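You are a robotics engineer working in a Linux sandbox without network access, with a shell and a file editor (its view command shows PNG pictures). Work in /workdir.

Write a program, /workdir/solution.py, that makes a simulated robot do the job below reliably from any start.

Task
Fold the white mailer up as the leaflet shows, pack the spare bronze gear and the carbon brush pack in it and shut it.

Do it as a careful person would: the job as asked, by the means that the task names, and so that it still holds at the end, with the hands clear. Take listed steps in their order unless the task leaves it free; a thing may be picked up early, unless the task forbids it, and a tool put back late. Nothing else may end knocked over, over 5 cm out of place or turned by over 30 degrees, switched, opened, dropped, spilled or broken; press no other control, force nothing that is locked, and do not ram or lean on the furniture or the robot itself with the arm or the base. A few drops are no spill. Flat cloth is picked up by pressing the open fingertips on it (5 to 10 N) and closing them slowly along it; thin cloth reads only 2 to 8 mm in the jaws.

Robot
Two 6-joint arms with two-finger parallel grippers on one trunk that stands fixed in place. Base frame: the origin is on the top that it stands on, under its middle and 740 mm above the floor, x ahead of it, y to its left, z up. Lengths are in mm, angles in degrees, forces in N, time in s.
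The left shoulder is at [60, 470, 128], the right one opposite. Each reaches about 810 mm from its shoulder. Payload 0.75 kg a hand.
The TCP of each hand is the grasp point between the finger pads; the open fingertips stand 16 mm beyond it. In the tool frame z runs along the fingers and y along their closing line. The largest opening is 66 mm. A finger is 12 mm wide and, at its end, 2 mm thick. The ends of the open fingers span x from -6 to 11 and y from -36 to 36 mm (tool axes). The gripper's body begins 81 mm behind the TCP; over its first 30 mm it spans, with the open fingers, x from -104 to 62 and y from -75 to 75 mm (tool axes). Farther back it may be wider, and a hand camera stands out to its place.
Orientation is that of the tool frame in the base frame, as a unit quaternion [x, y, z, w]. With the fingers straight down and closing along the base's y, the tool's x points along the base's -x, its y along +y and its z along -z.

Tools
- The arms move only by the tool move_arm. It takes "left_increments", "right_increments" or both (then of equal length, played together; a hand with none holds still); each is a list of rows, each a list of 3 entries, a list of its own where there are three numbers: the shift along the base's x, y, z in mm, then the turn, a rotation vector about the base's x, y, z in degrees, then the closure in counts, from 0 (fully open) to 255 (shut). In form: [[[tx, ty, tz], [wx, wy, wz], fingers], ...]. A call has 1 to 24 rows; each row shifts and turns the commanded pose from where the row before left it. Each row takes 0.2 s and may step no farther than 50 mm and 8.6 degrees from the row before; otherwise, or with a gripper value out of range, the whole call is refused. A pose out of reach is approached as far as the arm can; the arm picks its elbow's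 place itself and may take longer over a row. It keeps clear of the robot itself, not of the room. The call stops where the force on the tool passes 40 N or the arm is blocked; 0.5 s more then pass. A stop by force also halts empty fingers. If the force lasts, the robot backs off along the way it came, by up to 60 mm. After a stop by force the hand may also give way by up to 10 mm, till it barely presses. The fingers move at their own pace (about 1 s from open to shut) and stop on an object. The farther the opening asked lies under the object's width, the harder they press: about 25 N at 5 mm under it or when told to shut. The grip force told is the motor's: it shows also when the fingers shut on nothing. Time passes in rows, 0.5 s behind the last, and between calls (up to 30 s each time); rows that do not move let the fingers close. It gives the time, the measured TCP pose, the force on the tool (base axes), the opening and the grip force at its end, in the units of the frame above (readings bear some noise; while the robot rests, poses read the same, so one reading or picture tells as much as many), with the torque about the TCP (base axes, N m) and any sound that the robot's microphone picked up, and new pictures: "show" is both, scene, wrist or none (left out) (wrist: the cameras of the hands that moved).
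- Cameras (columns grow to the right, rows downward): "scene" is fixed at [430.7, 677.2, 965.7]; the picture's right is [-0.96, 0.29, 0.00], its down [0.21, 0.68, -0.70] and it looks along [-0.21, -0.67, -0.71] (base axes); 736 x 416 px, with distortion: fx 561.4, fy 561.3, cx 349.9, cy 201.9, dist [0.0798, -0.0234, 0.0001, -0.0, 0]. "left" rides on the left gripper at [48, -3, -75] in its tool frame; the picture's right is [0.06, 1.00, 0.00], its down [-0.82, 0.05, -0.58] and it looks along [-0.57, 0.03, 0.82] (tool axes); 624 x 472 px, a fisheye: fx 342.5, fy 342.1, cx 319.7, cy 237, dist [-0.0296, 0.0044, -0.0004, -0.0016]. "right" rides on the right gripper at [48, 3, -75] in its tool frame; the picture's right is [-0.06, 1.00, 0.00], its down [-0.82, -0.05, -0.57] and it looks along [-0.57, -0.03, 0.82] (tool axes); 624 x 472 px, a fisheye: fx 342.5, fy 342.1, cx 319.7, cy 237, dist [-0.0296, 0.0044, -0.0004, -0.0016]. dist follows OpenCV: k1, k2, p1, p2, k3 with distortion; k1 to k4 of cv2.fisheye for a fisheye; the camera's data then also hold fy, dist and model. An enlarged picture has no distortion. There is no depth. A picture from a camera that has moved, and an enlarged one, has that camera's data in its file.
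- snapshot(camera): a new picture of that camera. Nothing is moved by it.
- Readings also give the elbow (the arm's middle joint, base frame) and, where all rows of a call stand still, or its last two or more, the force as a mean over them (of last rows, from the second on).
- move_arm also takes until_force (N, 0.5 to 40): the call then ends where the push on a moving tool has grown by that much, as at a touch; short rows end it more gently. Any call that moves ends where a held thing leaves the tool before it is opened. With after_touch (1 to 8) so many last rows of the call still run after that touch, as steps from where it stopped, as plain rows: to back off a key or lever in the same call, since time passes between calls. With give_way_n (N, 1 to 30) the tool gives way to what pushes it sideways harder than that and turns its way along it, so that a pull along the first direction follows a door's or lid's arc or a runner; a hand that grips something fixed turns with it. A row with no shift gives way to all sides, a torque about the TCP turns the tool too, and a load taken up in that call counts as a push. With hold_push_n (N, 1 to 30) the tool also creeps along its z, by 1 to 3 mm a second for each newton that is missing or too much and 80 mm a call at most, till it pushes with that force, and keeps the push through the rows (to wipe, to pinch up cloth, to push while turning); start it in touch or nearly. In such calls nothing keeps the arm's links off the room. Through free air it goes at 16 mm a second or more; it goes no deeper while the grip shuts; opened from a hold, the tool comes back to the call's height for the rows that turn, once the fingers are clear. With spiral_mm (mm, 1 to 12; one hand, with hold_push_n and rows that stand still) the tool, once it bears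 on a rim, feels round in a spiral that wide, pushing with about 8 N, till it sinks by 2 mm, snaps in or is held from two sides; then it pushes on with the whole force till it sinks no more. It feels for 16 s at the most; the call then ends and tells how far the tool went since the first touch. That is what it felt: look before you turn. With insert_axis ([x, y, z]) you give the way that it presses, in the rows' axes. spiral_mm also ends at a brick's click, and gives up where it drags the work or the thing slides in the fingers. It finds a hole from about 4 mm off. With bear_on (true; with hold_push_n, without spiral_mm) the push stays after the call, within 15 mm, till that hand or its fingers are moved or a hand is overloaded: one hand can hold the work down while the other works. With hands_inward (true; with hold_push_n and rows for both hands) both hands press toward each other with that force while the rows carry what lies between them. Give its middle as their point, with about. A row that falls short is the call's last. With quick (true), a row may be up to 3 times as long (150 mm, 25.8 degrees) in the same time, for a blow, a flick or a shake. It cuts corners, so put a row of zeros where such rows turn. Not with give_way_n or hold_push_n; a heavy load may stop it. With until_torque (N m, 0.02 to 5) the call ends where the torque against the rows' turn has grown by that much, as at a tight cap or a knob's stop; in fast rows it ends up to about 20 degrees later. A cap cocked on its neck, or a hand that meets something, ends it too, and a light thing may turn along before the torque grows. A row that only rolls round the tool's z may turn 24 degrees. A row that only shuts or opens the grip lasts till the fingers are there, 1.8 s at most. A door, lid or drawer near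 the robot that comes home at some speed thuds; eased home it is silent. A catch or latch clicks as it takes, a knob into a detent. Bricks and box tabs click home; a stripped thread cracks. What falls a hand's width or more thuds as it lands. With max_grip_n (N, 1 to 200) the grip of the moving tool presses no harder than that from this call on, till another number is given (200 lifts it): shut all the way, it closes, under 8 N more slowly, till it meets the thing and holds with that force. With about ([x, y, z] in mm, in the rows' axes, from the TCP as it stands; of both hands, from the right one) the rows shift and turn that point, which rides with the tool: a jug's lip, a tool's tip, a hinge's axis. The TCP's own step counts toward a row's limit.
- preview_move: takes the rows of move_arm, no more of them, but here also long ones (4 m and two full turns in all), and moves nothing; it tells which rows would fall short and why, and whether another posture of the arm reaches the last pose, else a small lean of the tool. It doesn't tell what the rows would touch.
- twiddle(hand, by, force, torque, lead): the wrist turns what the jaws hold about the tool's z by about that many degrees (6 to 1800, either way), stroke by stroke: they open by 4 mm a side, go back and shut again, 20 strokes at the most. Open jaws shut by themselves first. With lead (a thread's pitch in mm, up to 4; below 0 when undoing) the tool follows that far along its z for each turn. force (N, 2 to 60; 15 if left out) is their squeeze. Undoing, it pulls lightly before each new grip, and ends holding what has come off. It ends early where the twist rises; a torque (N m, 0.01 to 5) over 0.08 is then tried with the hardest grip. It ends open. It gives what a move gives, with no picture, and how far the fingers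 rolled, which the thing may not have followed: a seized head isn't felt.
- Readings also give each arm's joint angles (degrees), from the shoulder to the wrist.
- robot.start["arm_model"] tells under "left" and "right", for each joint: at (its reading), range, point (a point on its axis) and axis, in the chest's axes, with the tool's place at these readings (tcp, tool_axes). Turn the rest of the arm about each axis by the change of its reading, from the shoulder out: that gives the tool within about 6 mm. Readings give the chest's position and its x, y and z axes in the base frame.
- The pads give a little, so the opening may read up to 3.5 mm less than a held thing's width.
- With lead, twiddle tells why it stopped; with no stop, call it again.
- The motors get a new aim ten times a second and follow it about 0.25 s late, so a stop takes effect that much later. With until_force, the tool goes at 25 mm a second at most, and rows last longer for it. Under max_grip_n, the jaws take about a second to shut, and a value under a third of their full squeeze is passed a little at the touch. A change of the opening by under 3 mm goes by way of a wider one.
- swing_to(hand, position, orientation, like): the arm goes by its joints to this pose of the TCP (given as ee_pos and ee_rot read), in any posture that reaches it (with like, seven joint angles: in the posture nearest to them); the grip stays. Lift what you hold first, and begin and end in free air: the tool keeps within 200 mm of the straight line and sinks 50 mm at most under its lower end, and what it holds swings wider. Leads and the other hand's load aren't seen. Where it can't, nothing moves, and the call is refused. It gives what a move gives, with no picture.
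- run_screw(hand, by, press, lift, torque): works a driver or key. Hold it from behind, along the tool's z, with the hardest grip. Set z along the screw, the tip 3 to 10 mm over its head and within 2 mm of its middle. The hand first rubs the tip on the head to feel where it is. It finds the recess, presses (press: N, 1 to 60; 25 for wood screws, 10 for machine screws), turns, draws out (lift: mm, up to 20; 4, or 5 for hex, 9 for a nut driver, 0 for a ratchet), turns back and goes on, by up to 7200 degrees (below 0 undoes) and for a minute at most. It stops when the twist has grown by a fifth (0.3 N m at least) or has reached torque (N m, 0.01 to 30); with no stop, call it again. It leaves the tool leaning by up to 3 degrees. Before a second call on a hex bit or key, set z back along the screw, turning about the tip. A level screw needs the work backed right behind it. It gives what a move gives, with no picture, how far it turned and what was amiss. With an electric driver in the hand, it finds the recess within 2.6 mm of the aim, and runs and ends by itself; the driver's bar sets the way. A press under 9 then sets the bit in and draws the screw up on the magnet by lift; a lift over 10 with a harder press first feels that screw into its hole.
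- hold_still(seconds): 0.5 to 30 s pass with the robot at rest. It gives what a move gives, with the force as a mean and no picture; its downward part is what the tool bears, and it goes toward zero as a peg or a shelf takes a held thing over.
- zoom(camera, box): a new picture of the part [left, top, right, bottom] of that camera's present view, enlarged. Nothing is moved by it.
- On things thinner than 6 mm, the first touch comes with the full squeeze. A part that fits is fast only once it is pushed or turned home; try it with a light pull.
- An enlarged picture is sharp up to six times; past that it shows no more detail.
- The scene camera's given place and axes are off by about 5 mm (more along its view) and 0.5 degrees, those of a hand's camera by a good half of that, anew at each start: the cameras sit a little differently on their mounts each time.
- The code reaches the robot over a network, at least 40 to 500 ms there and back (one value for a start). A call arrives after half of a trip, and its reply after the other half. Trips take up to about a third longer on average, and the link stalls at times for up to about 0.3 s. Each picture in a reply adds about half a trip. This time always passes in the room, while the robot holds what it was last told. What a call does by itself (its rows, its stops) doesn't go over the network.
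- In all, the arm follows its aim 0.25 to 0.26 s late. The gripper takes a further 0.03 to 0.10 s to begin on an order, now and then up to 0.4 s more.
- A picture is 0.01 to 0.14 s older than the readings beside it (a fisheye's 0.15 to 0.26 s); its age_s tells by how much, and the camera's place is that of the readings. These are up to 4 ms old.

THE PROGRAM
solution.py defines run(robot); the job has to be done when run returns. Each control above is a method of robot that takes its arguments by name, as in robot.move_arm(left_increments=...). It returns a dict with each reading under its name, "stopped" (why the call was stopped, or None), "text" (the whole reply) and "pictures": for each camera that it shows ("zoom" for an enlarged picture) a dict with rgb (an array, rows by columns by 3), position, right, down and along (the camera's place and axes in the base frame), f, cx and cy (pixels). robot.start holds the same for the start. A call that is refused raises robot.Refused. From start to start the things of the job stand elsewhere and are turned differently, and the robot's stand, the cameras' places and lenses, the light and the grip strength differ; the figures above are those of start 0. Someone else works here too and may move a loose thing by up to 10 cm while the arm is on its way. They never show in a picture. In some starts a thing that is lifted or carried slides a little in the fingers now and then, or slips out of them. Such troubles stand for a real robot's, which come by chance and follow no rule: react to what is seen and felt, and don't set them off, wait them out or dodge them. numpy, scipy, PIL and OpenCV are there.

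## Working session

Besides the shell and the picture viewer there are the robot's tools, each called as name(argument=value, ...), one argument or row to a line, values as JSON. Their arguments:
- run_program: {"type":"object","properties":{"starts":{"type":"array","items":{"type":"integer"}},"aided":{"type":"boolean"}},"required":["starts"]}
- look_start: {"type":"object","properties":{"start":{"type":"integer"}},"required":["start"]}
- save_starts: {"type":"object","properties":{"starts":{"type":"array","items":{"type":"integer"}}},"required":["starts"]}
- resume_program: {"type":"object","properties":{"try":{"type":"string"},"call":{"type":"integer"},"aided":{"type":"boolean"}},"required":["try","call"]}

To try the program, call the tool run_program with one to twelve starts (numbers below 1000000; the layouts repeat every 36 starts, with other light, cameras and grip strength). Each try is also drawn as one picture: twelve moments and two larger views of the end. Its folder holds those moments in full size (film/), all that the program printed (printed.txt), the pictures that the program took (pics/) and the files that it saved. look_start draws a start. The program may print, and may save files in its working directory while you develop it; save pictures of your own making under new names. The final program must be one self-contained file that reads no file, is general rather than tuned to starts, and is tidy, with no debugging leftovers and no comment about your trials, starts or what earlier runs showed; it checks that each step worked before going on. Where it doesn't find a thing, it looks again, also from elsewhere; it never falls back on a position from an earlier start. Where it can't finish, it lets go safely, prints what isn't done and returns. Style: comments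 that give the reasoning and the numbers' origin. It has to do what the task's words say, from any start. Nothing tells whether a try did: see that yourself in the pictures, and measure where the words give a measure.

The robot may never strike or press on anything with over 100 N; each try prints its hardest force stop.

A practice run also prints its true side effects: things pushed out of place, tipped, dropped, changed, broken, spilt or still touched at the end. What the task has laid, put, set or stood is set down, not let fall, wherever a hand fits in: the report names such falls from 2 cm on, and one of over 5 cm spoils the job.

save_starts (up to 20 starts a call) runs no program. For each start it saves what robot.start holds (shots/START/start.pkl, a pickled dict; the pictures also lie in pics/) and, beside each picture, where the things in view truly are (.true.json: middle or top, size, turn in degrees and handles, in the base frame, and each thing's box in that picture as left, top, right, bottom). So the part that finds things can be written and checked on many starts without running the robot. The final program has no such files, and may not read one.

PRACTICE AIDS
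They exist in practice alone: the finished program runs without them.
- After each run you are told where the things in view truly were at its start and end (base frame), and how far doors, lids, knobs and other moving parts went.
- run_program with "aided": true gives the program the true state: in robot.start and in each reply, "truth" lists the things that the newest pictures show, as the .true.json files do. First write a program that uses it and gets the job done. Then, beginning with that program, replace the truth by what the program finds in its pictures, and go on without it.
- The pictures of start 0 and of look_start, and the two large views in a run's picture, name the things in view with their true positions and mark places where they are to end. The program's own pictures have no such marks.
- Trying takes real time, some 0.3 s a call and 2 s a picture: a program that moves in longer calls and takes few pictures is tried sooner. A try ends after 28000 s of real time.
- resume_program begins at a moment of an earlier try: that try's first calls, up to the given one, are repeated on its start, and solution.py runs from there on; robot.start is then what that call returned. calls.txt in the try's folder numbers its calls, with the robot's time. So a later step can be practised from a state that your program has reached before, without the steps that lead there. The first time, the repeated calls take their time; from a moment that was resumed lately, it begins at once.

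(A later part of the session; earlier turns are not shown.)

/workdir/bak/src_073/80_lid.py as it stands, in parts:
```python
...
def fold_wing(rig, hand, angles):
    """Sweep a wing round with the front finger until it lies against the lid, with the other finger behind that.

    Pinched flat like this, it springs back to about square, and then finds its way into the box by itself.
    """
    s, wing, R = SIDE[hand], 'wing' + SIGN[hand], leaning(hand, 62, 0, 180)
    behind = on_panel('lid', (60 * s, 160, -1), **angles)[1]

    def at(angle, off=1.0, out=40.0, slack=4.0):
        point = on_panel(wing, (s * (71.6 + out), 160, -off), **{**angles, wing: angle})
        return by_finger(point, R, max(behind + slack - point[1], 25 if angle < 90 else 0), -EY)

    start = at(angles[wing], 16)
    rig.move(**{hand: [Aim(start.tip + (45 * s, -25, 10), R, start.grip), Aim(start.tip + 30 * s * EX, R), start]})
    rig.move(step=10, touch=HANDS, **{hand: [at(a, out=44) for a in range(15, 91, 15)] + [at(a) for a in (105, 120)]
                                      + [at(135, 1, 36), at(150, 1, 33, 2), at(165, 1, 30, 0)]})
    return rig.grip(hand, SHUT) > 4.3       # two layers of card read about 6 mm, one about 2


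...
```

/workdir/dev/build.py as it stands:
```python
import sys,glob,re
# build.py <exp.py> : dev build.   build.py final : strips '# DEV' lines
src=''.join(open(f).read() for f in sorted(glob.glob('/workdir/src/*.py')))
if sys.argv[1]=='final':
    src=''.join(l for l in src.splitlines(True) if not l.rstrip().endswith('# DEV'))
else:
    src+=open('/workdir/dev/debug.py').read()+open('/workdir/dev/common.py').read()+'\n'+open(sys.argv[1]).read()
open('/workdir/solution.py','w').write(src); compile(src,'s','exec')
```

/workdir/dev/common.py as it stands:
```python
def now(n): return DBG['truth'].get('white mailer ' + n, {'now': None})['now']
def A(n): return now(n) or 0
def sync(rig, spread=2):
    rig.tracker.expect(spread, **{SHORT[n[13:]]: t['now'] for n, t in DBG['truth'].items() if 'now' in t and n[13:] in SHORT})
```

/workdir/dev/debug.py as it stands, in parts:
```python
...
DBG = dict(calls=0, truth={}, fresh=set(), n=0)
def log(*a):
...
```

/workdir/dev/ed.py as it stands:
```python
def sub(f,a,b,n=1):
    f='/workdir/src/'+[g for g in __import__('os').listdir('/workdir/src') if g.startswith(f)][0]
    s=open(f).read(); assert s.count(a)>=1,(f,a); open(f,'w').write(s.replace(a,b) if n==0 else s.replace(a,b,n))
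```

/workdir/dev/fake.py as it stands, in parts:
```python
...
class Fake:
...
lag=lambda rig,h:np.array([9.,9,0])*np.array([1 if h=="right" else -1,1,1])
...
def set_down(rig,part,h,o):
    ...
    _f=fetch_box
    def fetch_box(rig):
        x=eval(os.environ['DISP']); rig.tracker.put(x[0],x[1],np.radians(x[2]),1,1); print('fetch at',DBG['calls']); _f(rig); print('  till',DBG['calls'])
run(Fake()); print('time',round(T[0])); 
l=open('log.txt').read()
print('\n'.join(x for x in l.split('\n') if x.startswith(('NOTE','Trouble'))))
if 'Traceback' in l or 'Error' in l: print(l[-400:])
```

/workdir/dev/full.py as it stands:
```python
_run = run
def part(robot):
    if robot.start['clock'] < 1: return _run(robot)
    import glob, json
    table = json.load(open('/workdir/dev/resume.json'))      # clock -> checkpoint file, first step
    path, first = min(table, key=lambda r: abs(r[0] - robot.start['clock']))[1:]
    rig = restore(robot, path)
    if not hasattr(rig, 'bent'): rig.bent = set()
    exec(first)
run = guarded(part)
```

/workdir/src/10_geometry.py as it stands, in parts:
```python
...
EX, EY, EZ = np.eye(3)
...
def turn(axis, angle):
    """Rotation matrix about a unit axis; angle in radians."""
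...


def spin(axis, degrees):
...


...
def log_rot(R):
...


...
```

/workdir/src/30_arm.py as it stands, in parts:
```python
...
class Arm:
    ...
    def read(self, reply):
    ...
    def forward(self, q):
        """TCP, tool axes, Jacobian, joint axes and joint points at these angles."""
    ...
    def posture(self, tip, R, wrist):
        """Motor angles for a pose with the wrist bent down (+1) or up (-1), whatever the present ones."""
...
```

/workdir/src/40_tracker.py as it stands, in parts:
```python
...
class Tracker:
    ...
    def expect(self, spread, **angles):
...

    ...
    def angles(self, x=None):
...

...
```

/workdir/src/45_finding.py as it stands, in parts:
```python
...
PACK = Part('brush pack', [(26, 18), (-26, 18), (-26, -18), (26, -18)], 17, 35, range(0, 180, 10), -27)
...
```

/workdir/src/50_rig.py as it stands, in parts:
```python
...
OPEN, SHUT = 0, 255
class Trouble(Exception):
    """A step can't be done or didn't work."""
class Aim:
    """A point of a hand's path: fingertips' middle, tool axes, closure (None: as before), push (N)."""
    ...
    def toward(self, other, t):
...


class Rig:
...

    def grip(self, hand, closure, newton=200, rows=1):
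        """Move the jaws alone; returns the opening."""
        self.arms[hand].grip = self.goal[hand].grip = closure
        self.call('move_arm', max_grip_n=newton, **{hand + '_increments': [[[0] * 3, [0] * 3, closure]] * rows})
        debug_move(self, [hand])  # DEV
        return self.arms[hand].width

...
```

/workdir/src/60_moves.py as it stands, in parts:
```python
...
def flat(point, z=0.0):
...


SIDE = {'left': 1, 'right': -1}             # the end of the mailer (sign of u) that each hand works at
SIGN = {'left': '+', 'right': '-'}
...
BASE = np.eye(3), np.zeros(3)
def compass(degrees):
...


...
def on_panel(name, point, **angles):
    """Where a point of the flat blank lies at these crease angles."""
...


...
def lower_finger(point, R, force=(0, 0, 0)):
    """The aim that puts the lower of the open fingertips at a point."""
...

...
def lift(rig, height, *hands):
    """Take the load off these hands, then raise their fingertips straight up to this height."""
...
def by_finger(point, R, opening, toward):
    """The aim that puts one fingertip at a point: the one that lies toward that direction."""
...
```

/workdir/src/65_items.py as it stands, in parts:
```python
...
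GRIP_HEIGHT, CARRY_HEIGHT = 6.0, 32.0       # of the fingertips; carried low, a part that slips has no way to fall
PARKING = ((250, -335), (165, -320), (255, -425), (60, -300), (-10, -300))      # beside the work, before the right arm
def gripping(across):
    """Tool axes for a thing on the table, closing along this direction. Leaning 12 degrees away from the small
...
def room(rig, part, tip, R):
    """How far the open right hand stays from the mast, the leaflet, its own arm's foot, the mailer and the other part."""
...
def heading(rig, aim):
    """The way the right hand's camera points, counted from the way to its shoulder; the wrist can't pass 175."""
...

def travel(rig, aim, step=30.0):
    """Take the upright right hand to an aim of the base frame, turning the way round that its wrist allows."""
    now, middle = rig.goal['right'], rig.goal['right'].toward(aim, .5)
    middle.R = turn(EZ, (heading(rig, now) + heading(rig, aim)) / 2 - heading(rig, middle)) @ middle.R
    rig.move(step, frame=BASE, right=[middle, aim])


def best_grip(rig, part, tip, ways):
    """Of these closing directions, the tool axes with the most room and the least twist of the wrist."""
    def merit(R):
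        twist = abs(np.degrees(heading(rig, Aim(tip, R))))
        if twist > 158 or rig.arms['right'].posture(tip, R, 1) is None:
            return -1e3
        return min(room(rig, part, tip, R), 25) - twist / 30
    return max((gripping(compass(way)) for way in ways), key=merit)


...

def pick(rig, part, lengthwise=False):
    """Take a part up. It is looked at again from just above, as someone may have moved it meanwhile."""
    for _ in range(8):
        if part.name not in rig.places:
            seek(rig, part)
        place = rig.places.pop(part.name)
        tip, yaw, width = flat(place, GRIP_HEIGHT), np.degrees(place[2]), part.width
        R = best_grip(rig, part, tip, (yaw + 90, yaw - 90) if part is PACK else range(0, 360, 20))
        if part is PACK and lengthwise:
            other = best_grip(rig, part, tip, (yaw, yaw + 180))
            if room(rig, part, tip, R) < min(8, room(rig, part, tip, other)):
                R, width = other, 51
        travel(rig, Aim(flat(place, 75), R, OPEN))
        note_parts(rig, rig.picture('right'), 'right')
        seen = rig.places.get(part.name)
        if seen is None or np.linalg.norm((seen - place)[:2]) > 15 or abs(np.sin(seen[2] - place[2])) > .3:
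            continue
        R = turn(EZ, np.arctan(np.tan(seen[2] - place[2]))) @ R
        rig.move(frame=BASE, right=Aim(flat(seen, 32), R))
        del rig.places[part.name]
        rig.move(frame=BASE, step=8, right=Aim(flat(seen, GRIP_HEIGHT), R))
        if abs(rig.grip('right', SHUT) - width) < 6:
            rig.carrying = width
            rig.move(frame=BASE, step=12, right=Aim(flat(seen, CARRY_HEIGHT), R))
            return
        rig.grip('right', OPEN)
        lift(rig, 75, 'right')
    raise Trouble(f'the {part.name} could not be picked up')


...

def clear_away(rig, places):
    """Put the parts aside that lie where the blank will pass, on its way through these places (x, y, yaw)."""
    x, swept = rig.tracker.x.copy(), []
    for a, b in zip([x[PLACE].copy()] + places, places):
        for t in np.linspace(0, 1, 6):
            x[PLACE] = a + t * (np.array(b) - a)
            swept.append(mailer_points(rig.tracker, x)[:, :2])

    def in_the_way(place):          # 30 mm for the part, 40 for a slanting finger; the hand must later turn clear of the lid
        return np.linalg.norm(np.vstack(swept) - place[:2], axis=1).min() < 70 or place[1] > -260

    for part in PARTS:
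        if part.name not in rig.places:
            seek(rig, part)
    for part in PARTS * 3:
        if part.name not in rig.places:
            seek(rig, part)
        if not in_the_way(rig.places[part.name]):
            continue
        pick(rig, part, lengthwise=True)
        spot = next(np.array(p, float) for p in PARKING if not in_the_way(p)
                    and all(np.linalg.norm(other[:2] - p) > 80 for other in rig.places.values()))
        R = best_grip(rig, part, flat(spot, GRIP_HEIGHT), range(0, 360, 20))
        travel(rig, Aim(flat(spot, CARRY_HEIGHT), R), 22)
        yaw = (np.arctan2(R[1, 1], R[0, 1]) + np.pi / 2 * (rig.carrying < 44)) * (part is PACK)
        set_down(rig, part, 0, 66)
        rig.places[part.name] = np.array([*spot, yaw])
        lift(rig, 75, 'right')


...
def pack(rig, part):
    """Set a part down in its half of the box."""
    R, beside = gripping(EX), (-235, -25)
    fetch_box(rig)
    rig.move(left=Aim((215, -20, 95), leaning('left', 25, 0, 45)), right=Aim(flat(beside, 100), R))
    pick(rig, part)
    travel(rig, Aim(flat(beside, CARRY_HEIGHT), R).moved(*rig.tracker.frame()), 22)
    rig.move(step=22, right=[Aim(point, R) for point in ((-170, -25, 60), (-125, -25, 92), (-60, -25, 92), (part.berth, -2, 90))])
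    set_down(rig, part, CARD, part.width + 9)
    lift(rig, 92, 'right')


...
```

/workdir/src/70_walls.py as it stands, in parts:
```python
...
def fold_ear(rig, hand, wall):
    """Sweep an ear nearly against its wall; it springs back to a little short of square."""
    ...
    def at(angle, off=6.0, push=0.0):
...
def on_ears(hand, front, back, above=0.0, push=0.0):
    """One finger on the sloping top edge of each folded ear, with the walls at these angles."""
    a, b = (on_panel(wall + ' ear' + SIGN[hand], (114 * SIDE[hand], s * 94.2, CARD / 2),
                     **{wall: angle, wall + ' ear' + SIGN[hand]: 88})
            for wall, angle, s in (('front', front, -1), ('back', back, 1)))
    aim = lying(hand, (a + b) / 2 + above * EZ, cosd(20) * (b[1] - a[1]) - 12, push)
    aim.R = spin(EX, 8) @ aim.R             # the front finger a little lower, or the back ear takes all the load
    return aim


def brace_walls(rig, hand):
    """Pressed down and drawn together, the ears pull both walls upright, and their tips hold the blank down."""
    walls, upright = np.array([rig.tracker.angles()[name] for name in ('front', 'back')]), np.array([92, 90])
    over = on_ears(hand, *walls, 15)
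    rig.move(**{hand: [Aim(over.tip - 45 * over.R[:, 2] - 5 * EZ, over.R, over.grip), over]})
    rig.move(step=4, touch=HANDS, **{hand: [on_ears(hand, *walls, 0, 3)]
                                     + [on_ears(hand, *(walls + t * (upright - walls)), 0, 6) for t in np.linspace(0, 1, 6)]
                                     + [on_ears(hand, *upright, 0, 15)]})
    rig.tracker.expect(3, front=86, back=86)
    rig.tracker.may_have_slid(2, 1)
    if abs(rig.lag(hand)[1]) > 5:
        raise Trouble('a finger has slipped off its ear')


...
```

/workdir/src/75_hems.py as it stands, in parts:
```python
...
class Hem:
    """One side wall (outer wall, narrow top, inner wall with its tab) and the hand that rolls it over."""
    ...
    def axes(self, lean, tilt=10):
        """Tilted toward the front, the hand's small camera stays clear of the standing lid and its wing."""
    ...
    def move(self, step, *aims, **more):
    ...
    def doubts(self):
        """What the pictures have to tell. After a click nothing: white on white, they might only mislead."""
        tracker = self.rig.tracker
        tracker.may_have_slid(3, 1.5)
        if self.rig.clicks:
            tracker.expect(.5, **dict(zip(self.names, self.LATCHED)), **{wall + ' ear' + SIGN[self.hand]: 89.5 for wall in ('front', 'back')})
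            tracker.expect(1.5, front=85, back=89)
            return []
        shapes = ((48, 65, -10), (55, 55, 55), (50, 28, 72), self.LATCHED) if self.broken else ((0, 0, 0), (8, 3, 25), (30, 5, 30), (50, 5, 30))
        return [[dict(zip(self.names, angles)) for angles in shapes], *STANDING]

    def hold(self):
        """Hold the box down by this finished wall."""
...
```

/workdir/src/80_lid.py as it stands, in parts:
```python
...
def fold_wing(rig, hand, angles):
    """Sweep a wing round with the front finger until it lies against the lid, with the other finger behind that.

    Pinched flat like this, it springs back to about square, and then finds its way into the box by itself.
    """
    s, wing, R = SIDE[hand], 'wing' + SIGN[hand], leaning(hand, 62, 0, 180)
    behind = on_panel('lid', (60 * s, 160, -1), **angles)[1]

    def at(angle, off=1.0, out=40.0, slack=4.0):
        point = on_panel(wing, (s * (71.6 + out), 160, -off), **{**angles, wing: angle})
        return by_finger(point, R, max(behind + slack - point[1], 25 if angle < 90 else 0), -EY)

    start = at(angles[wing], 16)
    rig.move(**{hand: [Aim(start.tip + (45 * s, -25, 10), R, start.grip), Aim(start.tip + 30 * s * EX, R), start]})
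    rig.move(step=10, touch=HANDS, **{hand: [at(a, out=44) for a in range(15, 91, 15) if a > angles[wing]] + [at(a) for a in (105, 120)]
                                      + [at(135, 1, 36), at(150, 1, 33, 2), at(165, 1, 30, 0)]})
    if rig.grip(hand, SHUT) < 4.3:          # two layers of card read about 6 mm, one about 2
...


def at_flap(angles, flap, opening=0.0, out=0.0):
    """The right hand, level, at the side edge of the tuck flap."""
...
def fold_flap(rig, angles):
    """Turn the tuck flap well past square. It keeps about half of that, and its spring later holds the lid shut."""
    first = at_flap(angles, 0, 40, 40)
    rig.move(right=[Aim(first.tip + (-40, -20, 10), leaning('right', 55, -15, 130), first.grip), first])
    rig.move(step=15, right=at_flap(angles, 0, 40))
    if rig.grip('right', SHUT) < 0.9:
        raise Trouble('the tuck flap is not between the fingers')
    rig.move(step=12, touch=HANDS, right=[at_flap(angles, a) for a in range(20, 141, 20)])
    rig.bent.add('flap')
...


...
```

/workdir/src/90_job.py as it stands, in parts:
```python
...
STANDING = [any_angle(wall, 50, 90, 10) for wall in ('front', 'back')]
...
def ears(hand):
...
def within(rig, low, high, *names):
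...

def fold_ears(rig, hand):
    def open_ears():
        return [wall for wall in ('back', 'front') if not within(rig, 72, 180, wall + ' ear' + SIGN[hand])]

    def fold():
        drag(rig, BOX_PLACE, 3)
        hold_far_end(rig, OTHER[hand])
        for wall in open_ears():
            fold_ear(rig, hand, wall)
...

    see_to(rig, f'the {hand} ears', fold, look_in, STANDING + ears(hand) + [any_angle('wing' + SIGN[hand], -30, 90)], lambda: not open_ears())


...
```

```bash
cd /workdir; cat > /tmp/e.py <<'EOF'
exec(open('/workdir/dev/ed.py').read())
sub('70', "aim.R = spin(EX, 8) @ aim.R             # the front", "aim.R = spin(EX, 2.5) @ aim.R           # the front")
sub('70', "if abs(rig.lag(hand)[1]) > 5:", "if abs(rig.lag(hand)[1]) > 6.5:")
# wings
sub('80', """    def at(angle, off=1.0, out=40.0, slack=4.0):
        point = on_panel(wing, (s * (71.6 + out), 160, -off), **{**angles, wing: angle})
        return by_finger(point, R, max(behind + slack - point[1], 25 if angle < 90 else 0), -EY)

    start = at(angles[wing], 16)
""", """    def at(angle, off=1.0, out=40.0, slack=13.0):           # slack: the two arms may disagree by some 8 mm
        point = on_panel(wing, (s * (71.6 + out), 160, -off), **{**angles, wing: angle})
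        return by_finger(point, R, np.clip(behind + slack - point[1], 25 if angle < 90 else 0, 66), -EY)

    start = at(min(angles[wing], 0), 16)
""")
sub('80', """[at(a, out=44) for a in range(15, 91, 15) if a > angles[wing]] + [at(a) for a in (105, 120)]
                                      + [at(135, 1, 36), at(150, 1, 33, 2), at(165, 1, 30, 0)]})""",
"""[at(a, out=44) for a in range(15, 91, 15)] + [at(a) for a in (105, 120)]
                                      + [at(135, 1, 36, 9), at(150, 1, 33, 4), at(165, 1, 30, 0)]})""")
sub('80', """    first = at_flap(angles, 0, 40, 40)
""", """    now = angles['flap'] if angles['flap'] > 15 else 0
    first = at_flap(angles, now, 40, 40)
""")
sub('80', "right=at_flap(angles, 0, 40))", "right=at_flap(angles, now, 40))")
sub('80', "for a in range(20, 141, 20)])", "for a in range(20, 141, 20) if a > now])")
sub('75', "tracker.expect(1.5, front=85, back=89)\n            return []", "tracker.expect(2.5, front=86, back=88)\n            return ears('left') if self.hand == 'right' else []     # the bracing fingers may have bent these")
sub('75', "[dict(zip(self.names, angles)) for angles in shapes], *STANDING]", "[dict(zip(self.names, angles)) for angles in shapes], *STANDING, *ears('left')]")
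# ears again
sub('90', """def fold_ears(rig, hand):
    def open_ears():
        return [wall for wall in ('back', 'front') if not within(rig, 72, 180, wall + ' ear' + SIGN[hand])]

    def fold():""", """def open_ears(rig, hand):
    \"\"\"The walls whose ear at this end stands out so far that it would jam the side wall.\"\"\"
    return [wall for wall in ('back', 'front') if not within(rig, 72, 180, wall + ' ear' + SIGN[hand])]


def fold_ears(rig, hand):
    def fold():""")
sub('90', "for wall in open_ears():", "for wall in open_ears(rig, hand):")
sub('90', "lambda: not open_ears())", "lambda: not open_ears(rig, hand))")
sub('90', """        fetch_box(rig)
        rig.move(**{hand: lower_finger((207 * SIDE[hand], -20, 60), hem.axes(15, 0))})
        if hand == 'right':
            brace_walls(rig, other)
        else:
            Hem(rig, other).hold()
        if not hem.broken:
""", """        fetch_box(rig)
        if hand == 'right' and not hem.broken and open_ears(rig, other):
            fold_ears(rig, other)
        waiting = {hand: lower_finger((207 * SIDE[hand], -20, 60), hem.axes(15, 0))}
        rig.move(**waiting)
        if hand == 'right':
            brace_walls(rig, other)
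        else:
            Hem(rig, other).hold()
        if not hem.broken:
            for wall in open_ears(rig, hand):
                log('NOTE ear again', wall)  # DEV
                fold_ear(rig, hand, wall)
                rig.move(**waiting)
""")
# grips that the robot allows
sub('50', """    def grip(self, hand""", """    def allows(self, hand, aims):
        \"\"\"Whether the robot would take a hand through these aims (base frame): it keeps clear of its own body.\"\"\"
        arm, rows = self.arms[hand], []
        p0, R0 = arm.command
        for aim in aims:
            q = arm.posture(aim.tip, aim.R, 1)
            if q is None:
                return False
            p, R = arm.forward(q)[:2]
            rows.append([(p - p0).tolist(), np.degrees(log_rot(R @ R0.T)).tolist(), OPEN])
            p0, R0 = p, R
        DBG['calls'] += 1  # DEV
        return not any('fall short' in key for key in self.robot.preview_move(**{hand + '_increments': rows}))

    def grip(self, hand""")
sub('65', """def travel(rig, aim, step=30.0):
    \"\"\"Take the upright right hand to an aim of the base frame, turning the way round that its wrist allows.\"\"\"
    now, middle = rig.goal['right'], rig.goal['right'].toward(aim, .5)
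    middle.R = turn(EZ, (heading(rig, now) + heading(rig, aim)) / 2 - heading(rig, middle)) @ middle.R
    rig.move(step, frame=BASE, right=[middle, aim])


def best_grip(rig, part, tip, ways):
    \"\"\"Of these closing directions, the tool axes with the most room and the least twist of the wrist.\"\"\"
    def merit(R):
        twist = abs(np.degrees(heading(rig, Aim(tip, R))))
        if twist > 158 or rig.arms['right'].posture(tip, R, 1) is None:
            return -1e3
        return min(room(rig, part, tip, R), 25) - twist / 30
    return max((gripping(compass(way)) for way in ways), key=merit)
""", """def route(rig, aim):
    \"\"\"The upright right hand's way to an aim of the base frame, turning the way round that its wrist allows.\"\"\"
    now, middle = rig.goal['right'], rig.goal['right'].toward(aim, .5)
    middle.R = turn(EZ, (heading(rig, now) + heading(rig, aim)) / 2 - heading(rig, middle)) @ middle.R
    return [middle, aim]


def travel(rig, aim, step=30.0):
    rig.move(step, frame=BASE, right=route(rig, aim))


def best_grip(rig, part, tip, ways, height):
    \"\"\"Of these closing directions, the tool axes with the most room and the least twist of the wrist.

    The hand comes at this height. Near its own shoulder the robot refuses some of them, or all (None).
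    \"\"\"
    def twist(R):
        return abs(np.degrees(heading(rig, Aim(tip, R))))

    grips = sorted((gripping(compass(way)) for way in ways), key=lambda R: twist(R) / 30 - min(room(rig, part, tip, R), 25))
    return next((R for R in grips if twist(R) < 158 and rig.allows('right', route(rig, Aim(flat(tip, height), R)) + [Aim(tip, R)])), None)
""")
sub('65', "def pick(rig, part, lengthwise=False):", "def pick(rig, part):")
sub('65', """        R = best_grip(rig, part, tip, (yaw + 90, yaw - 90) if part is PACK else range(0, 360, 20))
        if part is PACK and lengthwise:
            other = best_grip(rig, part, tip, (yaw, yaw + 180))
            if room(rig, part, tip, R) < min(8, room(rig, part, tip, other)):
                R, width = other, 51
""", """        R = best_grip(rig, part, tip, (yaw + 90, yaw - 90) if part is PACK else range(0, 360, 20), 75)
        if part is PACK and (R is None or room(rig, part, tip, R) < 8):       # by its ends, if that leaves more room
            other = best_grip(rig, part, tip, (yaw, yaw + 180), 75)
            if other is not None and (R is None or room(rig, part, tip, R) < room(rig, part, tip, other)):
                R, width = other, 51
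        if R is None:
            raise Trouble(f'the {part.name} lies where the hand cannot take it')
""")
sub('65', """def clear_away(rig, places):""", """def park(rig, part, in_the_way=lambda place: False):
    \"\"\"Set a carried part down on a free spot beside the work.\"\"\"
    for spot in np.array(PARKING, float):
        if in_the_way(spot) or any(np.linalg.norm(other[:2] - spot) < 80 for other in rig.places.values()):
            continue
        R = best_grip(rig, part, flat(spot, GRIP_HEIGHT), range(0, 360, 20), CARRY_HEIGHT)
        if R is not None:
            travel(rig, Aim(flat(spot, CARRY_HEIGHT), R), 22)
            yaw = (np.arctan2(R[1, 1], R[0, 1]) + np.pi / 2 * (rig.carrying < 44)) * (part is PACK)
            set_down(rig, part, 0, 66)
            rig.places[part.name] = np.array([*spot, yaw])
            lift(rig, 75, 'right')
            return
    raise Trouble(f'there is no free spot for the {part.name}')


def clear_away(rig, places):""")
sub('65', """        if not in_the_way(rig.places[part.name]):
            continue
        pick(rig, part, lengthwise=True)
        spot = next(np.array(p, float) for p in PARKING if not in_the_way(p)
                    and all(np.linalg.norm(other[:2] - p) > 80 for other in rig.places.values()))
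        R = best_grip(rig, part, flat(spot, GRIP_HEIGHT), range(0, 360, 20))
        travel(rig, Aim(flat(spot, CARRY_HEIGHT), R), 22)
        yaw = (np.arctan2(R[1, 1], R[0, 1]) + np.pi / 2 * (rig.carrying < 44)) * (part is PACK)
        set_down(rig, part, 0, 66)
        rig.places[part.name] = np.array([*spot, yaw])
        lift(rig, 75, 'right')
""", """        if in_the_way(rig.places[part.name]):
            pick(rig, part)
            park(rig, part, in_the_way)
""")
sub('65', """    pick(rig, part)
    travel(rig, Aim(flat(beside""", """    pick(rig, part)
    if rig.carrying != part.width:          # held by its ends, it leaves no room for the fingers in the box
        park(rig, part)
        pick(rig, part)
    travel(rig, Aim(flat(beside""")
EOF
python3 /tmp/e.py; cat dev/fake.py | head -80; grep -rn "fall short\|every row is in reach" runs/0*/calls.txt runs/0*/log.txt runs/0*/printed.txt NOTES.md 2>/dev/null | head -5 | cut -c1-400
```

```text
# kinematic stand-in for the robot + clearance report.  usage: python3 dev/fake.py  (runs /workdir/solution.py)
import os,sys,pickle
os.chdir('/tmp'); open('log.txt','w').close()
exec(open('/workdir/solution.py').read())
from scipy.spatial import cKDTree
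def boxpts(lo,hi,d=7):
    g=[np.linspace(a,b,max(2,int((b-a)/d)+1)) for a,b in zip(lo,hi)]
    P=np.stack(np.meshgrid(*g),-1).reshape(-1,3); return P[((P==lo)|(P==hi)).any(1)]
def finger(w,s):
    P=[]
    for b in np.r_[0:20:2.5,20:80:5]:
        yi=w/2+.087*b; yo=w/2+np.interp(b,[0,50,80],[1.5,21,25]); x0,x1=np.interp(b,[0,65],[-3,-25]),np.interp(b,[0,65],[8,30])
        P+=[(x,s*y,14.5-b) for x in np.linspace(x0,x1,4) for y in (yi,yo)]
    return np.array(P)
BODY=dict(rail=boxpts((-20,-76,-102),(20,76,-72)),cam=boxpts((35,-15,-95),(62,15,-70)),d405=boxpts((-118,-22,-150),(-55,22,-85)),wrist=boxpts((-35,-35,-215),(35,35,-102),12))
def cloud(arm,q,w):
    tip,R=arm.pose(q); p=tip-R@TIP
    parts={k:p+v@R.T for k,v in dict(BODY,fp=finger(w,1),fm=finger(w,-1)).items()}
    return parts
def paneldist(P,name,pose):
    R,t=pose; L=(P-t)@R; out=PANELS[name][3].astype(np.float32); dz=np.abs(L[:,2]-1.5)-1.5
    best=99
    for i in np.where(dz<8)[0]:
        d=-cv2.pointPolygonTest(out,(float(L[i,0]),float(L[i,1])),True)
        best=min(best,np.hypot(max(d,0),max(dz[i],0)) if (d>0 or dz[i]>0) else max(d,dz[i]))
    return best
class Fake:
    class Refused(Exception): pass
    def __init__(s): s.start=pickle.load(open(f'/workdir/shots/{int(sys.argv[1]) if len(sys.argv)>1 else 32}/start.pkl','rb')); s.start['truth']=[]
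T=[0]; seen=set()
_row=Arm.row
def row(self,q,grip):
    self.trace=getattr(self,'trace',[])+[(q,grip)]; return _row(self,q,grip)
Arm.row=row
def call(rig,tool,**kw):
    DBG['calls']+=1; DBG['clock']=T[0]
    if tool=='move_arm':
        n=max(len(getattr(a,'trace',[])) for a in rig.arms.values()); T[0]+=.2*n+.9; worst={}
        M,o=rig.tracker.frame(); poses={k:(M@R,M@t+o) for k,(R,t) in panel_poses(rig.tracker.angles()).items()}
        def note(k,d,lim):
            if d<lim: worst[k]=min(worst.get(k,99),d)
        for i in range(n):
            C={}
            for h,a in rig.arms.items():
                tr=getattr(a,'trace',[]); q,g=tr[i] if tr else (a.q,a.grip)
                if tr:
                    note(h[0]+' jointstep',-np.degrees(abs(q-a.q).max()),-16); note(h[0]+' J5',abs(np.degrees(q[4])),10)
                    note(h[0]+' J3',np.degrees(q[2]),25)
                a.q=q; a.width=66*(1-g/255); C[h]=cloud(a,q,a.width)
                for k,P in C[h].items():
                    if not tr and i: continue
                    if k[0]!='f': note(f'{h[0]} {k}-table',P[:,2].min(),20)
                    note(f'{h[0]} {k}-mast',(np.hypot(P[:,0],P[:,1])-np.where(P[:,2]<70,45,25)).min(),15)
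                    note(f'{h[0]} {k}-leaf',np.maximum(P[:,0]+50+.4*P[:,2],np.abs(P[:,1])-230).min(),5)
                    note(f'{h[0]} {k}-base',np.maximum(np.hypot(P[:,0]-60,np.abs(P[:,1])-470)-62,P[:,2]-180).min(),10)
                    if k[0]!='f' or os.environ.get('FING'):
                        for nm in PANELS: note(f'{h[0]} {k}-{abbr(nm)}',paneldist(P,nm,poses[nm]),6 if k[0]!='f' else 1)
            note('hands',cKDTree(np.vstack(list(C['left'].values()))).query(np.vstack(list(C['right'].values())))[0].min(),20)
        for a in rig.arms.values(): a.trace=[]
        if worst: print(f"#{DBG['calls']} {DBG.get('stage','')}",', '.join(f'{k} {v:.0f}' for k,v in worst.items()))
    elif tool=='swing_to': rig.arms[kw['hand']].q=np.radians(np.array(kw['like'])[JOINTS]); T[0]+=4
    else: T[0]+=.5
    rig.reply={'stopped':None,'text':''}; return rig.reply
Arm.give=lambda s,q,f:np.zeros(6); Rig.call=call; Arm.trim=lambda s,g:None
Rig.look=lambda rig,*s,**k:[rig.call('snapshot') is not None for _ in s]
lag=lambda rig,h:np.array([9.,9,0])*np.array([1 if h=="right" else -1,1,1])
def see(rig,*a,**k):
    for _ in a or [0]: rig.call('snapshot')
def checkpoint(rig,name): print('==',name,round(T[0]),'s') if len(name)>1 and not os.environ.get('Q') else 0
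A=lambda n:80
Flap.gap=lambda s,r:setattr(s,'n',getattr(s,'n',0)+1) or (s.n-1)*20
Flap.look=lambda s,r,h:r.call('snapshot')
def locate(rig,*s,**k): [rig.call('snapshot') for _ in s]
import json,glob
TR={}
for f in glob.glob(f'/workdir/shots/{int(sys.argv[1]) if len(sys.argv)>1 else 32}/pics/*.true.json'):
    for t in json.load(open(f))['things']: TR[t['name']]=np.array([*t.get('centre',(0,0))[:2],np.radians(t.get('yaw',0))])
TP={'gear':TR.get('spare bronze gear',np.array([180.,-180,0]))*[1,1,0],'brush pack':TR.get('carbon brush pack',np.array([60.,-180,0]))}
Rig.picture=lambda rig,s:rig.call('snapshot')
def search(rig,*a): rig.tracker.put(*TR['white mailer'],1,1); return True
runs/082_start164/log.txt:3:{'stopped': None, 'text': "right hand would fall short: row 4 (row 4: the arm would meet the robot's body; short by 64.0 mm and 0.0 degrees; no clear posture reaches the last pose from here; it does with the tool turned by [0.0, 15.0, 0.0] degrees about the base axes)", 'right hand would fall short': "row 4 (row 4: the arm would meet the robot's body; short by 64.0 mm a
```

```bash
cd /workdir; sed -n 80,120p dev/fake.py; head -8 runs/082_start164/log.txt | cut -c1-600; head -5 runs/082_start164/calls.txt
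```

```text
def search(rig,*a): rig.tracker.put(*TR['white mailer'],1,1); return True
Tracker.see_fingers=Tracker.update=lambda *a,**k:True
def spot_parts(*a): return {k:(v.copy(),1) for k,v in TP.items()}
_sd=set_down
def set_down(rig,part,h,o):
    _sd(rig,part,h,o); g=rig.goal['right']; TP[part.name]=np.array([*g.tip[:2],np.arctan2(g.R[1,1],g.R[0,1])+np.pi/2 if part is PACK else 0]); print('  set',part.name,np.round(g.tip))
holds=lambda r:True
table_edge=lambda *a:float(os.environ.get('EDGE',350))
_g=Rig.grip; GW=type("G",(),{"__getitem__":lambda s,i:sys._getframe(2).f_locals.get("width",6)})()
def grip(rig,h,c,*a,**k):
    _g(rig,h,c,*a,**k); return (GW[0] if rig.goal[h].tip[2]<10 else 6)
Rig.grip=grip
_l=Hem.latch
def latch(self):
    m=self.move
    def mv(*a,**k): m(*a,**k); self.rig.clicks=1
    self.move=mv; _l(self)
Hem.latch=latch
if os.environ.get('DISP'):
    _f=fetch_box
    def fetch_box(rig):
        x=eval(os.environ['DISP']); rig.tracker.put(x[0],x[1],np.radians(x[2]),1,1); print('fetch at',DBG['calls']); _f(rig); print('  till',DBG['calls'])
run(Fake()); print('time',round(T[0])); 
l=open('log.txt').read()
print('\n'.join(x for x in l.split('\n') if x.startswith(('NOTE','Trouble'))))
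if 'Traceback' in l or 'Error' in l: print(l[-400:])
#1 2s/3 L[219.4 264.7 233.4] e[-0.6 -0.3 -1.6] F[ 8 -7  2] R[ 220.2 -265.8  234.1] e[ 0.2 -0.8 -0.9] F[7 5 2] | 
#2 5s/5 R[  29.1 -261.1  117.2] e[-0.9 -1.1 -2.8] F[1 4 3] | 
{'stopped': None, 'text': "right hand would fall short: row 4 (row 4: the arm would meet the robot's body; short by 64.0 mm and 0.0 degrees; no clear posture reaches the last pose from here; it does with the tool turned by [0.0, 15.0, 0.0] degrees about the base axes)", 'right hand would fall short': "row 4 (row 4: the arm would meet the robot's body; short by 64.0 mm and 0.0 degrees; no clear posture reaches the last pose from here; it does with the tool turned by [0.0, 15.0, 0.0] degrees about the base axes)", 'pictures': {}}
1 2.4 s move_arm
2 5.1 s move_arm
3 5.5 s preview_move
4 5.8 s preview_move
5 6.1 s preview_move
```

```bash
cd /workdir; sed -i 's/^    class Refused(Exception): pass/    class Refused(Exception): pass\n    def preview_move(s,**k): return {}/' dev/fake.py; python3 dev/build.py dev/full.py; Q=1 python3 dev/fake.py 13 2>&1 | tail -25 | cut -c1-170
```

```text
#120  l rail-table 18
#121  l rail-table 17
#151  r jointstep -16
#159  hands 11
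#169  r rail-i- 5
#193  l jointstep -16
#201  hands 20
#211  l rail-i+ 5
#215  l jointstep -18
  set gear [217.  32.   8.]
  set brush pack [217. -22.   8.]
#285  l jointstep -23
#287  r cam-lid -0, r cam-flap -1, r rail-lid 3, r rail-flap 2, r cam-w- -0
#288  r rail-flap 1, r cam-flap 3
#289  r rail-flap 2
#291  r rail-flap -1
#292  r rail-flap -1
#293  r rail-flap -0
#294  r rail-flap -1
#295  r rail-flap -1
#297  r rail-flap -1
#300  l jointstep -23
The mailer is folded, packed and shut.
time 615
NOTE done
```

run_program(
  starts=[252,253,255,258,263,266,268,272,274,278,282,287],
  aided=true,
)

```text
start 252: the program ran to its end; ended at 700 s after 381 calls; force stops 0; side effects: none; picture: runs/085_start252/film.png
truly, at the start (base frame, mm): white mailer middle [238.0, -30.0, 2.0], turned 102.0 degrees; spare bronze gear middle [14.0, -265.0, 8.0], turned -96.0 degrees; white mailer inside top [234.0, -31.0, 3.0], turned 102.0 degrees; carbon brush pack middle [133.0, -237.0, 9.0], turned 85.0 degrees; white mailer front wall middle [314.0, -14.0, 2.0], turned to 0.0 degrees (shut 90.0, open 0.0); white mailer right front ear middle [293.0, 85.0, 2.0], turned to -0.0 degrees (shut 90.0, open 0.0); white mailer left front ear middle [334.0, -114.0, 2.0], turned to -0.0 degrees (shut 90.0, open 0.0); white mailer right outer wall middle [216.0, 80.0, 2.0], turned to -0.0 degrees (shut 90.0, open 0.0); white mailer left outer wall middle [261.0, -140.0, 2.0], turned to -0.0 degrees (shut 90.0, open 0.0); white mailer back wall middle [162.0, -46.0, 2.0], turned to -0.0 degrees (shut 90.0, open 0.0); white mailer right wall top middle [209.0, 112.0, 2.0], turned to -0.0 degrees (shut 90.0, open 0.0); white mailer left wall top middle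 [267.0, -172.0, 2.0], turned to -0.0 degrees (shut 90.0, open 0.0); white mailer right back ear middle [143.0, 54.0, 2.0], turned to 0.0 degrees (shut 90.0, open 0.0); white mailer left back ear middle [184.0, -144.0, 2.0], turned to 0.0 degrees (shut 90.0, open 0.0); white mailer right inner wall middle [203.0, 143.0, 2.0], turned to -0.0 degrees (shut 90.0, open 0.0); white mailer left inner wall middle [274.0, -203.0, 2.0], turned to -0.0 degrees (shut 90.0, open 0.0)
truly, at the end (base frame, mm): white mailer middle [218.0, 6.0, 2.0], turned 93.0 degrees; white mailer right wall top middle [215.0, 87.0, 59.0], turned to 95.0 degrees (shut 90.0, open 0.0); white mailer left wall top middle [222.0, -74.0, 59.0], turned to 94.9 degrees (shut 90.0, open 0.0); white mailer right outer wall middle [214.0, 90.0, 31.0], turned to 89.5 degrees (shut 90.0, open 0.0); white mailer right inner wall middle [215.0, 83.0, 31.0], turned to 84.3 degrees (shut 90.0, open 0.0); white mailer right lid wing middle [214.0, 74.0, 37.0], turned to 101.2 degrees (shut 90.0, open 0.0); white mailer left outer wall middle [222.0, -77.0, 31.0], turned to 89.5 degrees (shut 90.0, open 0.0); white mailer left inner wall middle [222.0, -70.0, 31.0], turned to 84.4 degrees (shut 90.0, open 0.0); white mailer left lid wing middle [220.0, -61.0, 37.0], turned to 103.2 degrees (shut 90.0, open 0.0); white mailer lid middle [218.0, 6.0, 57.0], turned to 91.4 degrees (shut 90.0, open 0.0); white mailer tuck flap middle [265.0, 9.0, 29.0], turned to 88.0 degrees (shut 90.0, open 0.0); white mailer front wall middle [270.0, 9.0, 30.0], turned to 85.0 degrees (shut 90.0, open 0.0); white mailer back wall middle [170.0, 4.0, 31.0], turned to 91.3 degrees (shut 90.0, open 0.0); leaflet middle [-163.0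, -86.0, 133.0], turned 90.0 degrees
truly, parts that move: white mailer front wall turns from 90 (shut) to 0 (open) degrees: 0 at the start, 0 to 146.8 on the way, 85 at the end; white mailer right front ear turns from 90 (shut) to 0 (open) degrees: -0 at the start, -24.5 to 172 on the way, 89.4 at the end; white mailer left front ear turns from 90 (shut) to 0 (open) degrees: -0 at the start, -24.3 to 172 on the way, 89.4 at the end; white mailer right outer wall turns from 90 (shut) to 0 (open) degrees: -0 at the start, -4.3 to 90.4 on the way, 89.5 at the end; white mailer left outer wall turns from 90 (shut) to 0 (open) degrees: -0 at the start, -0.1 to 90.5 on the way, 89.5 at the end; white mailer back wall turns from 90 (shut) to 0 (open) degrees: -0 at the start, -0 to 145.7 on the way, 91.3 at the end; white mailer right wall top turns from 90 (shut) to 0 (open) degrees: -0 at the start, -0.5 to 121.4 on the way, 95 at the end; white mailer left wall top turns from 90 (shut) to 0 (open) degrees: -0 at the start, -0.3 to 109.3 on the way, 94.9 at the end
The mailer is folded, packed and shut.

start 253: the program ran to its end; ended at 800 s after 394 calls; force stops 0; side effects: none; picture: runs/085_start253/film.png
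truly, at the start (base frame, mm): white mailer middle [179.0, 40.0, 2.0], turned 121.0 degrees; spare bronze gear middle [158.0, -294.0, 8.0], turned -13.0 degrees; white mailer inside top [176.0, 38.0, 3.0], turned 121.0 degrees; carbon brush pack middle [75.0, -135.0, 12.0], turned 38.0 degrees; white mailer left front ear middle [297.0, -7.0, 2.0], turned to -0.0 degrees (shut 90.0, open 0.0); white mailer front wall middle [246.0, 81.0, 2.0], turned to -0.0 degrees (shut 90.0, open 0.0); white mailer left outer wall middle [237.0, -56.0, 2.0], turned to 0.0 degrees (shut 90.0, open 0.0); white mailer left wall top middle [254.0, -84.0, 2.0], turned to 0.0 degrees (shut 90.0, open 0.0); white mailer left inner wall middle [270.0, -111.0, 2.0], turned to 0.0 degrees (shut 90.0, open 0.0); white mailer left back ear middle [166.0, -86.0, 2.0], turned to 0.0 degrees (shut 90.0, open 0.0); white mailer back wall middle [112.0, 0.0, 2.0], turned to -0.0 degrees (shut 90.0, open 0.0); white mailer right front ear middle [192.0, 167.0, 2.0], turned to -0.0 degrees (shut 90.0, open 0.0); white mailer right outer wall middle [121.0, 137.0, 2.0], turned to -0.0 degrees (shut 90.0, open 0.0); white mailer left lid wing middle [95.0, -119.0, 2.0], turned to -0.0 degrees (shut 90.0, open 0.0); white mailer right back ear middle [61.0, 88.0, 2.0], turned to 0.0 degrees (shut 90.0, open 0.0); white mailer right wall top middle [104.0, 164.0, 2.0], turned to -0.0 degrees (shut 90.0, open 0.0)
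truly, at the end (base frame, mm): white mailer middle [231.0, 5.0, 1.0], turned 88.0 degrees; white mailer right wall top middle [235.0, 85.0, 59.0], turned to 94.9 degrees (shut 90.0, open 0.0); white mailer left wall top middle [228.0, -75.0, 59.0], turned to 94.4 degrees (shut 90.0, open 0.0); white mailer right outer wall middle [235.0, 88.0, 31.0], turned to 89.5 degrees (shut 90.0, open 0.0); white mailer left outer wall middle [228.0, -79.0, 31.0], turned to 89.5 degrees (shut 90.0, open 0.0); white mailer left front ear middle [258.0, -77.0, 31.0], turned to 89.4 degrees (shut 90.0, open 0.0); white mailer right inner wall middle [235.0, 81.0, 31.0], turned to 84.3 degrees (shut 90.0, open 0.0); white mailer right lid wing middle [233.0, 75.0, 36.0], turned to 95.7 degrees (shut 90.0, open 0.0); white mailer right front ear middle [265.0, 84.0, 31.0], turned to 89.4 degrees (shut 90.0, open 0.0); white mailer left inner wall middle [228.0, -72.0, 31.0], turned to 84.8 degrees (shut 90.0, open 0.0); white mailer left lid wing middle [227.0, -62.0, 37.0], turned to 102.9 degrees (shut 90.0, open 0.0); white mailer lid middle [231.0, 5.0, 57.0], turned to 91.4 degrees (shut 90.0, open 0.0); white mailer back wall middle [183.0, 7.0, 31.0], turned to 91.3 degrees (shut 90.0, open 0.0); white mailer tuck flap middle [278.0, 3.0, 30.0], turned to 88.1 degrees (shut 90.0, open 0.0); white mailer front wall middle [283.0, 3.0, 30.0], turned to 85.0 degrees (shut 90.0, open 0.0)
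truly, parts that move: white mailer left front ear turns from 90 (shut) to 0 (open) degrees: -0 at the start, -21.2 to 172 on the way, 89.4 at the end; white mailer front wall turns from 90 (shut) to 0 (open) degrees: -0 at the start, -0 to 145.1 on the way, 85 at the end; white mailer left outer wall turns from 90 (shut) to 0 (open) degrees: 0 at the start, -0.1 to 90.5 on the way, 89.5 at the end; white mailer left wall top turns from 90 (shut) to 0 (open) degrees: 0 at the start, -0.2 to 124.2 on the way, 94.4 at the end; white mailer left inner wall turns from 90 (shut) to 0 (open) degrees: 0 at the start, -49.1 to 97.3 on the way, 84.8 at the end; white mailer left back ear turns from 90 (shut) to 0 (open) degrees: 0 at the start, -14.9 to 172 on the way, 89.4 at the end; white mailer back wall turns from 90 (shut) to 0 (open) degrees: -0 at the start, -0 to 145.2 on the way, 91.3 at the end; white mailer right front ear turns from 90 (shut) to 0 (open) degrees: -0 at the start, -21.2 to 172 on the way, 89.4 at the end
The mailer is folded, packed and shut.

start 255: the program ran to its end; ended at 788 s after 369 calls; force stops 0; side effects: none; picture: runs/085_start255/film.png
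truly, at the start (base frame, mm): white mailer middle [193.0, 19.0, 2.0], turned 54.0 degrees; spare bronze gear middle [327.0, -222.0, 8.0], turned 83.0 degrees; white mailer inside top [190.0, 21.0, 3.0], turned 54.0 degrees; carbon brush pack middle [214.0, -303.0, 9.0], turned -50.0 degrees; white mailer front wall middle [257.0, -26.0, 2.0], turned to 0.0 degrees (shut 90.0, open 0.0); white mailer right front ear middle [315.0, 57.0, 2.0], turned to -0.0 degrees (shut 90.0, open 0.0); white mailer right outer wall middle [259.0, 110.0, 2.0], turned to -0.0 degrees (shut 90.0, open 0.0); white mailer left front ear middle [197.0, -108.0, 2.0], turned to -0.0 degrees (shut 90.0, open 0.0); white mailer right wall top middle [278.0, 137.0, 2.0], turned to -0.0 degrees (shut 90.0, open 0.0); white mailer right inner wall middle [296.0, 162.0, 2.0], turned to -0.0 degrees (shut 90.0, open 0.0); white mailer back wall middle [130.0, 64.0, 2.0], turned to -0.0 degrees (shut 90.0, open 0.0); white mailer left outer wall middle [128.0, -73.0, 2.0], turned to -0.0 degrees (shut 90.0, open 0.0); white mailer right back ear middle [190.0, 146.0, 2.0], turned to 0.0 degrees (shut 90.0, open 0.0); white mailer left wall top middle [109.0, -99.0, 2.0], turned to -0.0 degrees (shut 90.0, open 0.0); white mailer left back ear middle [72.0, -19.0, 2.0], turned to 0.0 degrees (shut 90.0, open 0.0); white mailer left inner wall middle [91.0, -125.0, 2.0], turned to -0.0 degrees (shut 90.0, open 0.0)
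truly, at the end (base frame, mm): white mailer middle [225.0, 1.0, 2.0], turned 91.0 degrees; white mailer left wall top middle [226.0, -79.0, 59.0], turned to 94.6 degrees (shut 90.0, open 0.0); white mailer right wall top middle [224.0, 82.0, 59.0], turned to 95.3 degrees (shut 90.0, open 0.0); white mailer left outer wall middle [226.0, -82.0, 31.0], turned to 89.5 degrees (shut 90.0, open 0.0); white mailer right outer wall middle [224.0, 85.0, 31.0], turned to 89.5 degrees (shut 90.0, open 0.0); white mailer left inner wall middle [226.0, -75.0, 31.0], turned to 84.7 degrees (shut 90.0, open 0.0); white mailer right front ear middle [253.0, 82.0, 30.0], turned to 89.4 degrees (shut 90.0, open 0.0); white mailer right inner wall middle [224.0, 78.0, 31.0], turned to 83.9 degrees (shut 90.0, open 0.0); white mailer right lid wing middle [223.0, 71.0, 36.0], turned to 95.8 degrees (shut 90.0, open 0.0); white mailer left lid wing middle [224.0, -66.0, 37.0], turned to 103.2 degrees (shut 90.0, open 0.0); white mailer lid middle [224.0, 1.0, 57.0], turned to 91.4 degrees (shut 90.0, open 0.0); white mailer back wall middle [176.0, 1.0, 31.0], turned to 91.3 degrees (shut 90.0, open 0.0); white mailer tuck flap middle [271.0, 2.0, 29.0], turned to 88.1 degrees (shut 90.0, open 0.0); white mailer front wall middle [275.0, 2.0, 30.0], turned to 87.2 degrees (shut 90.0, open 0.0)
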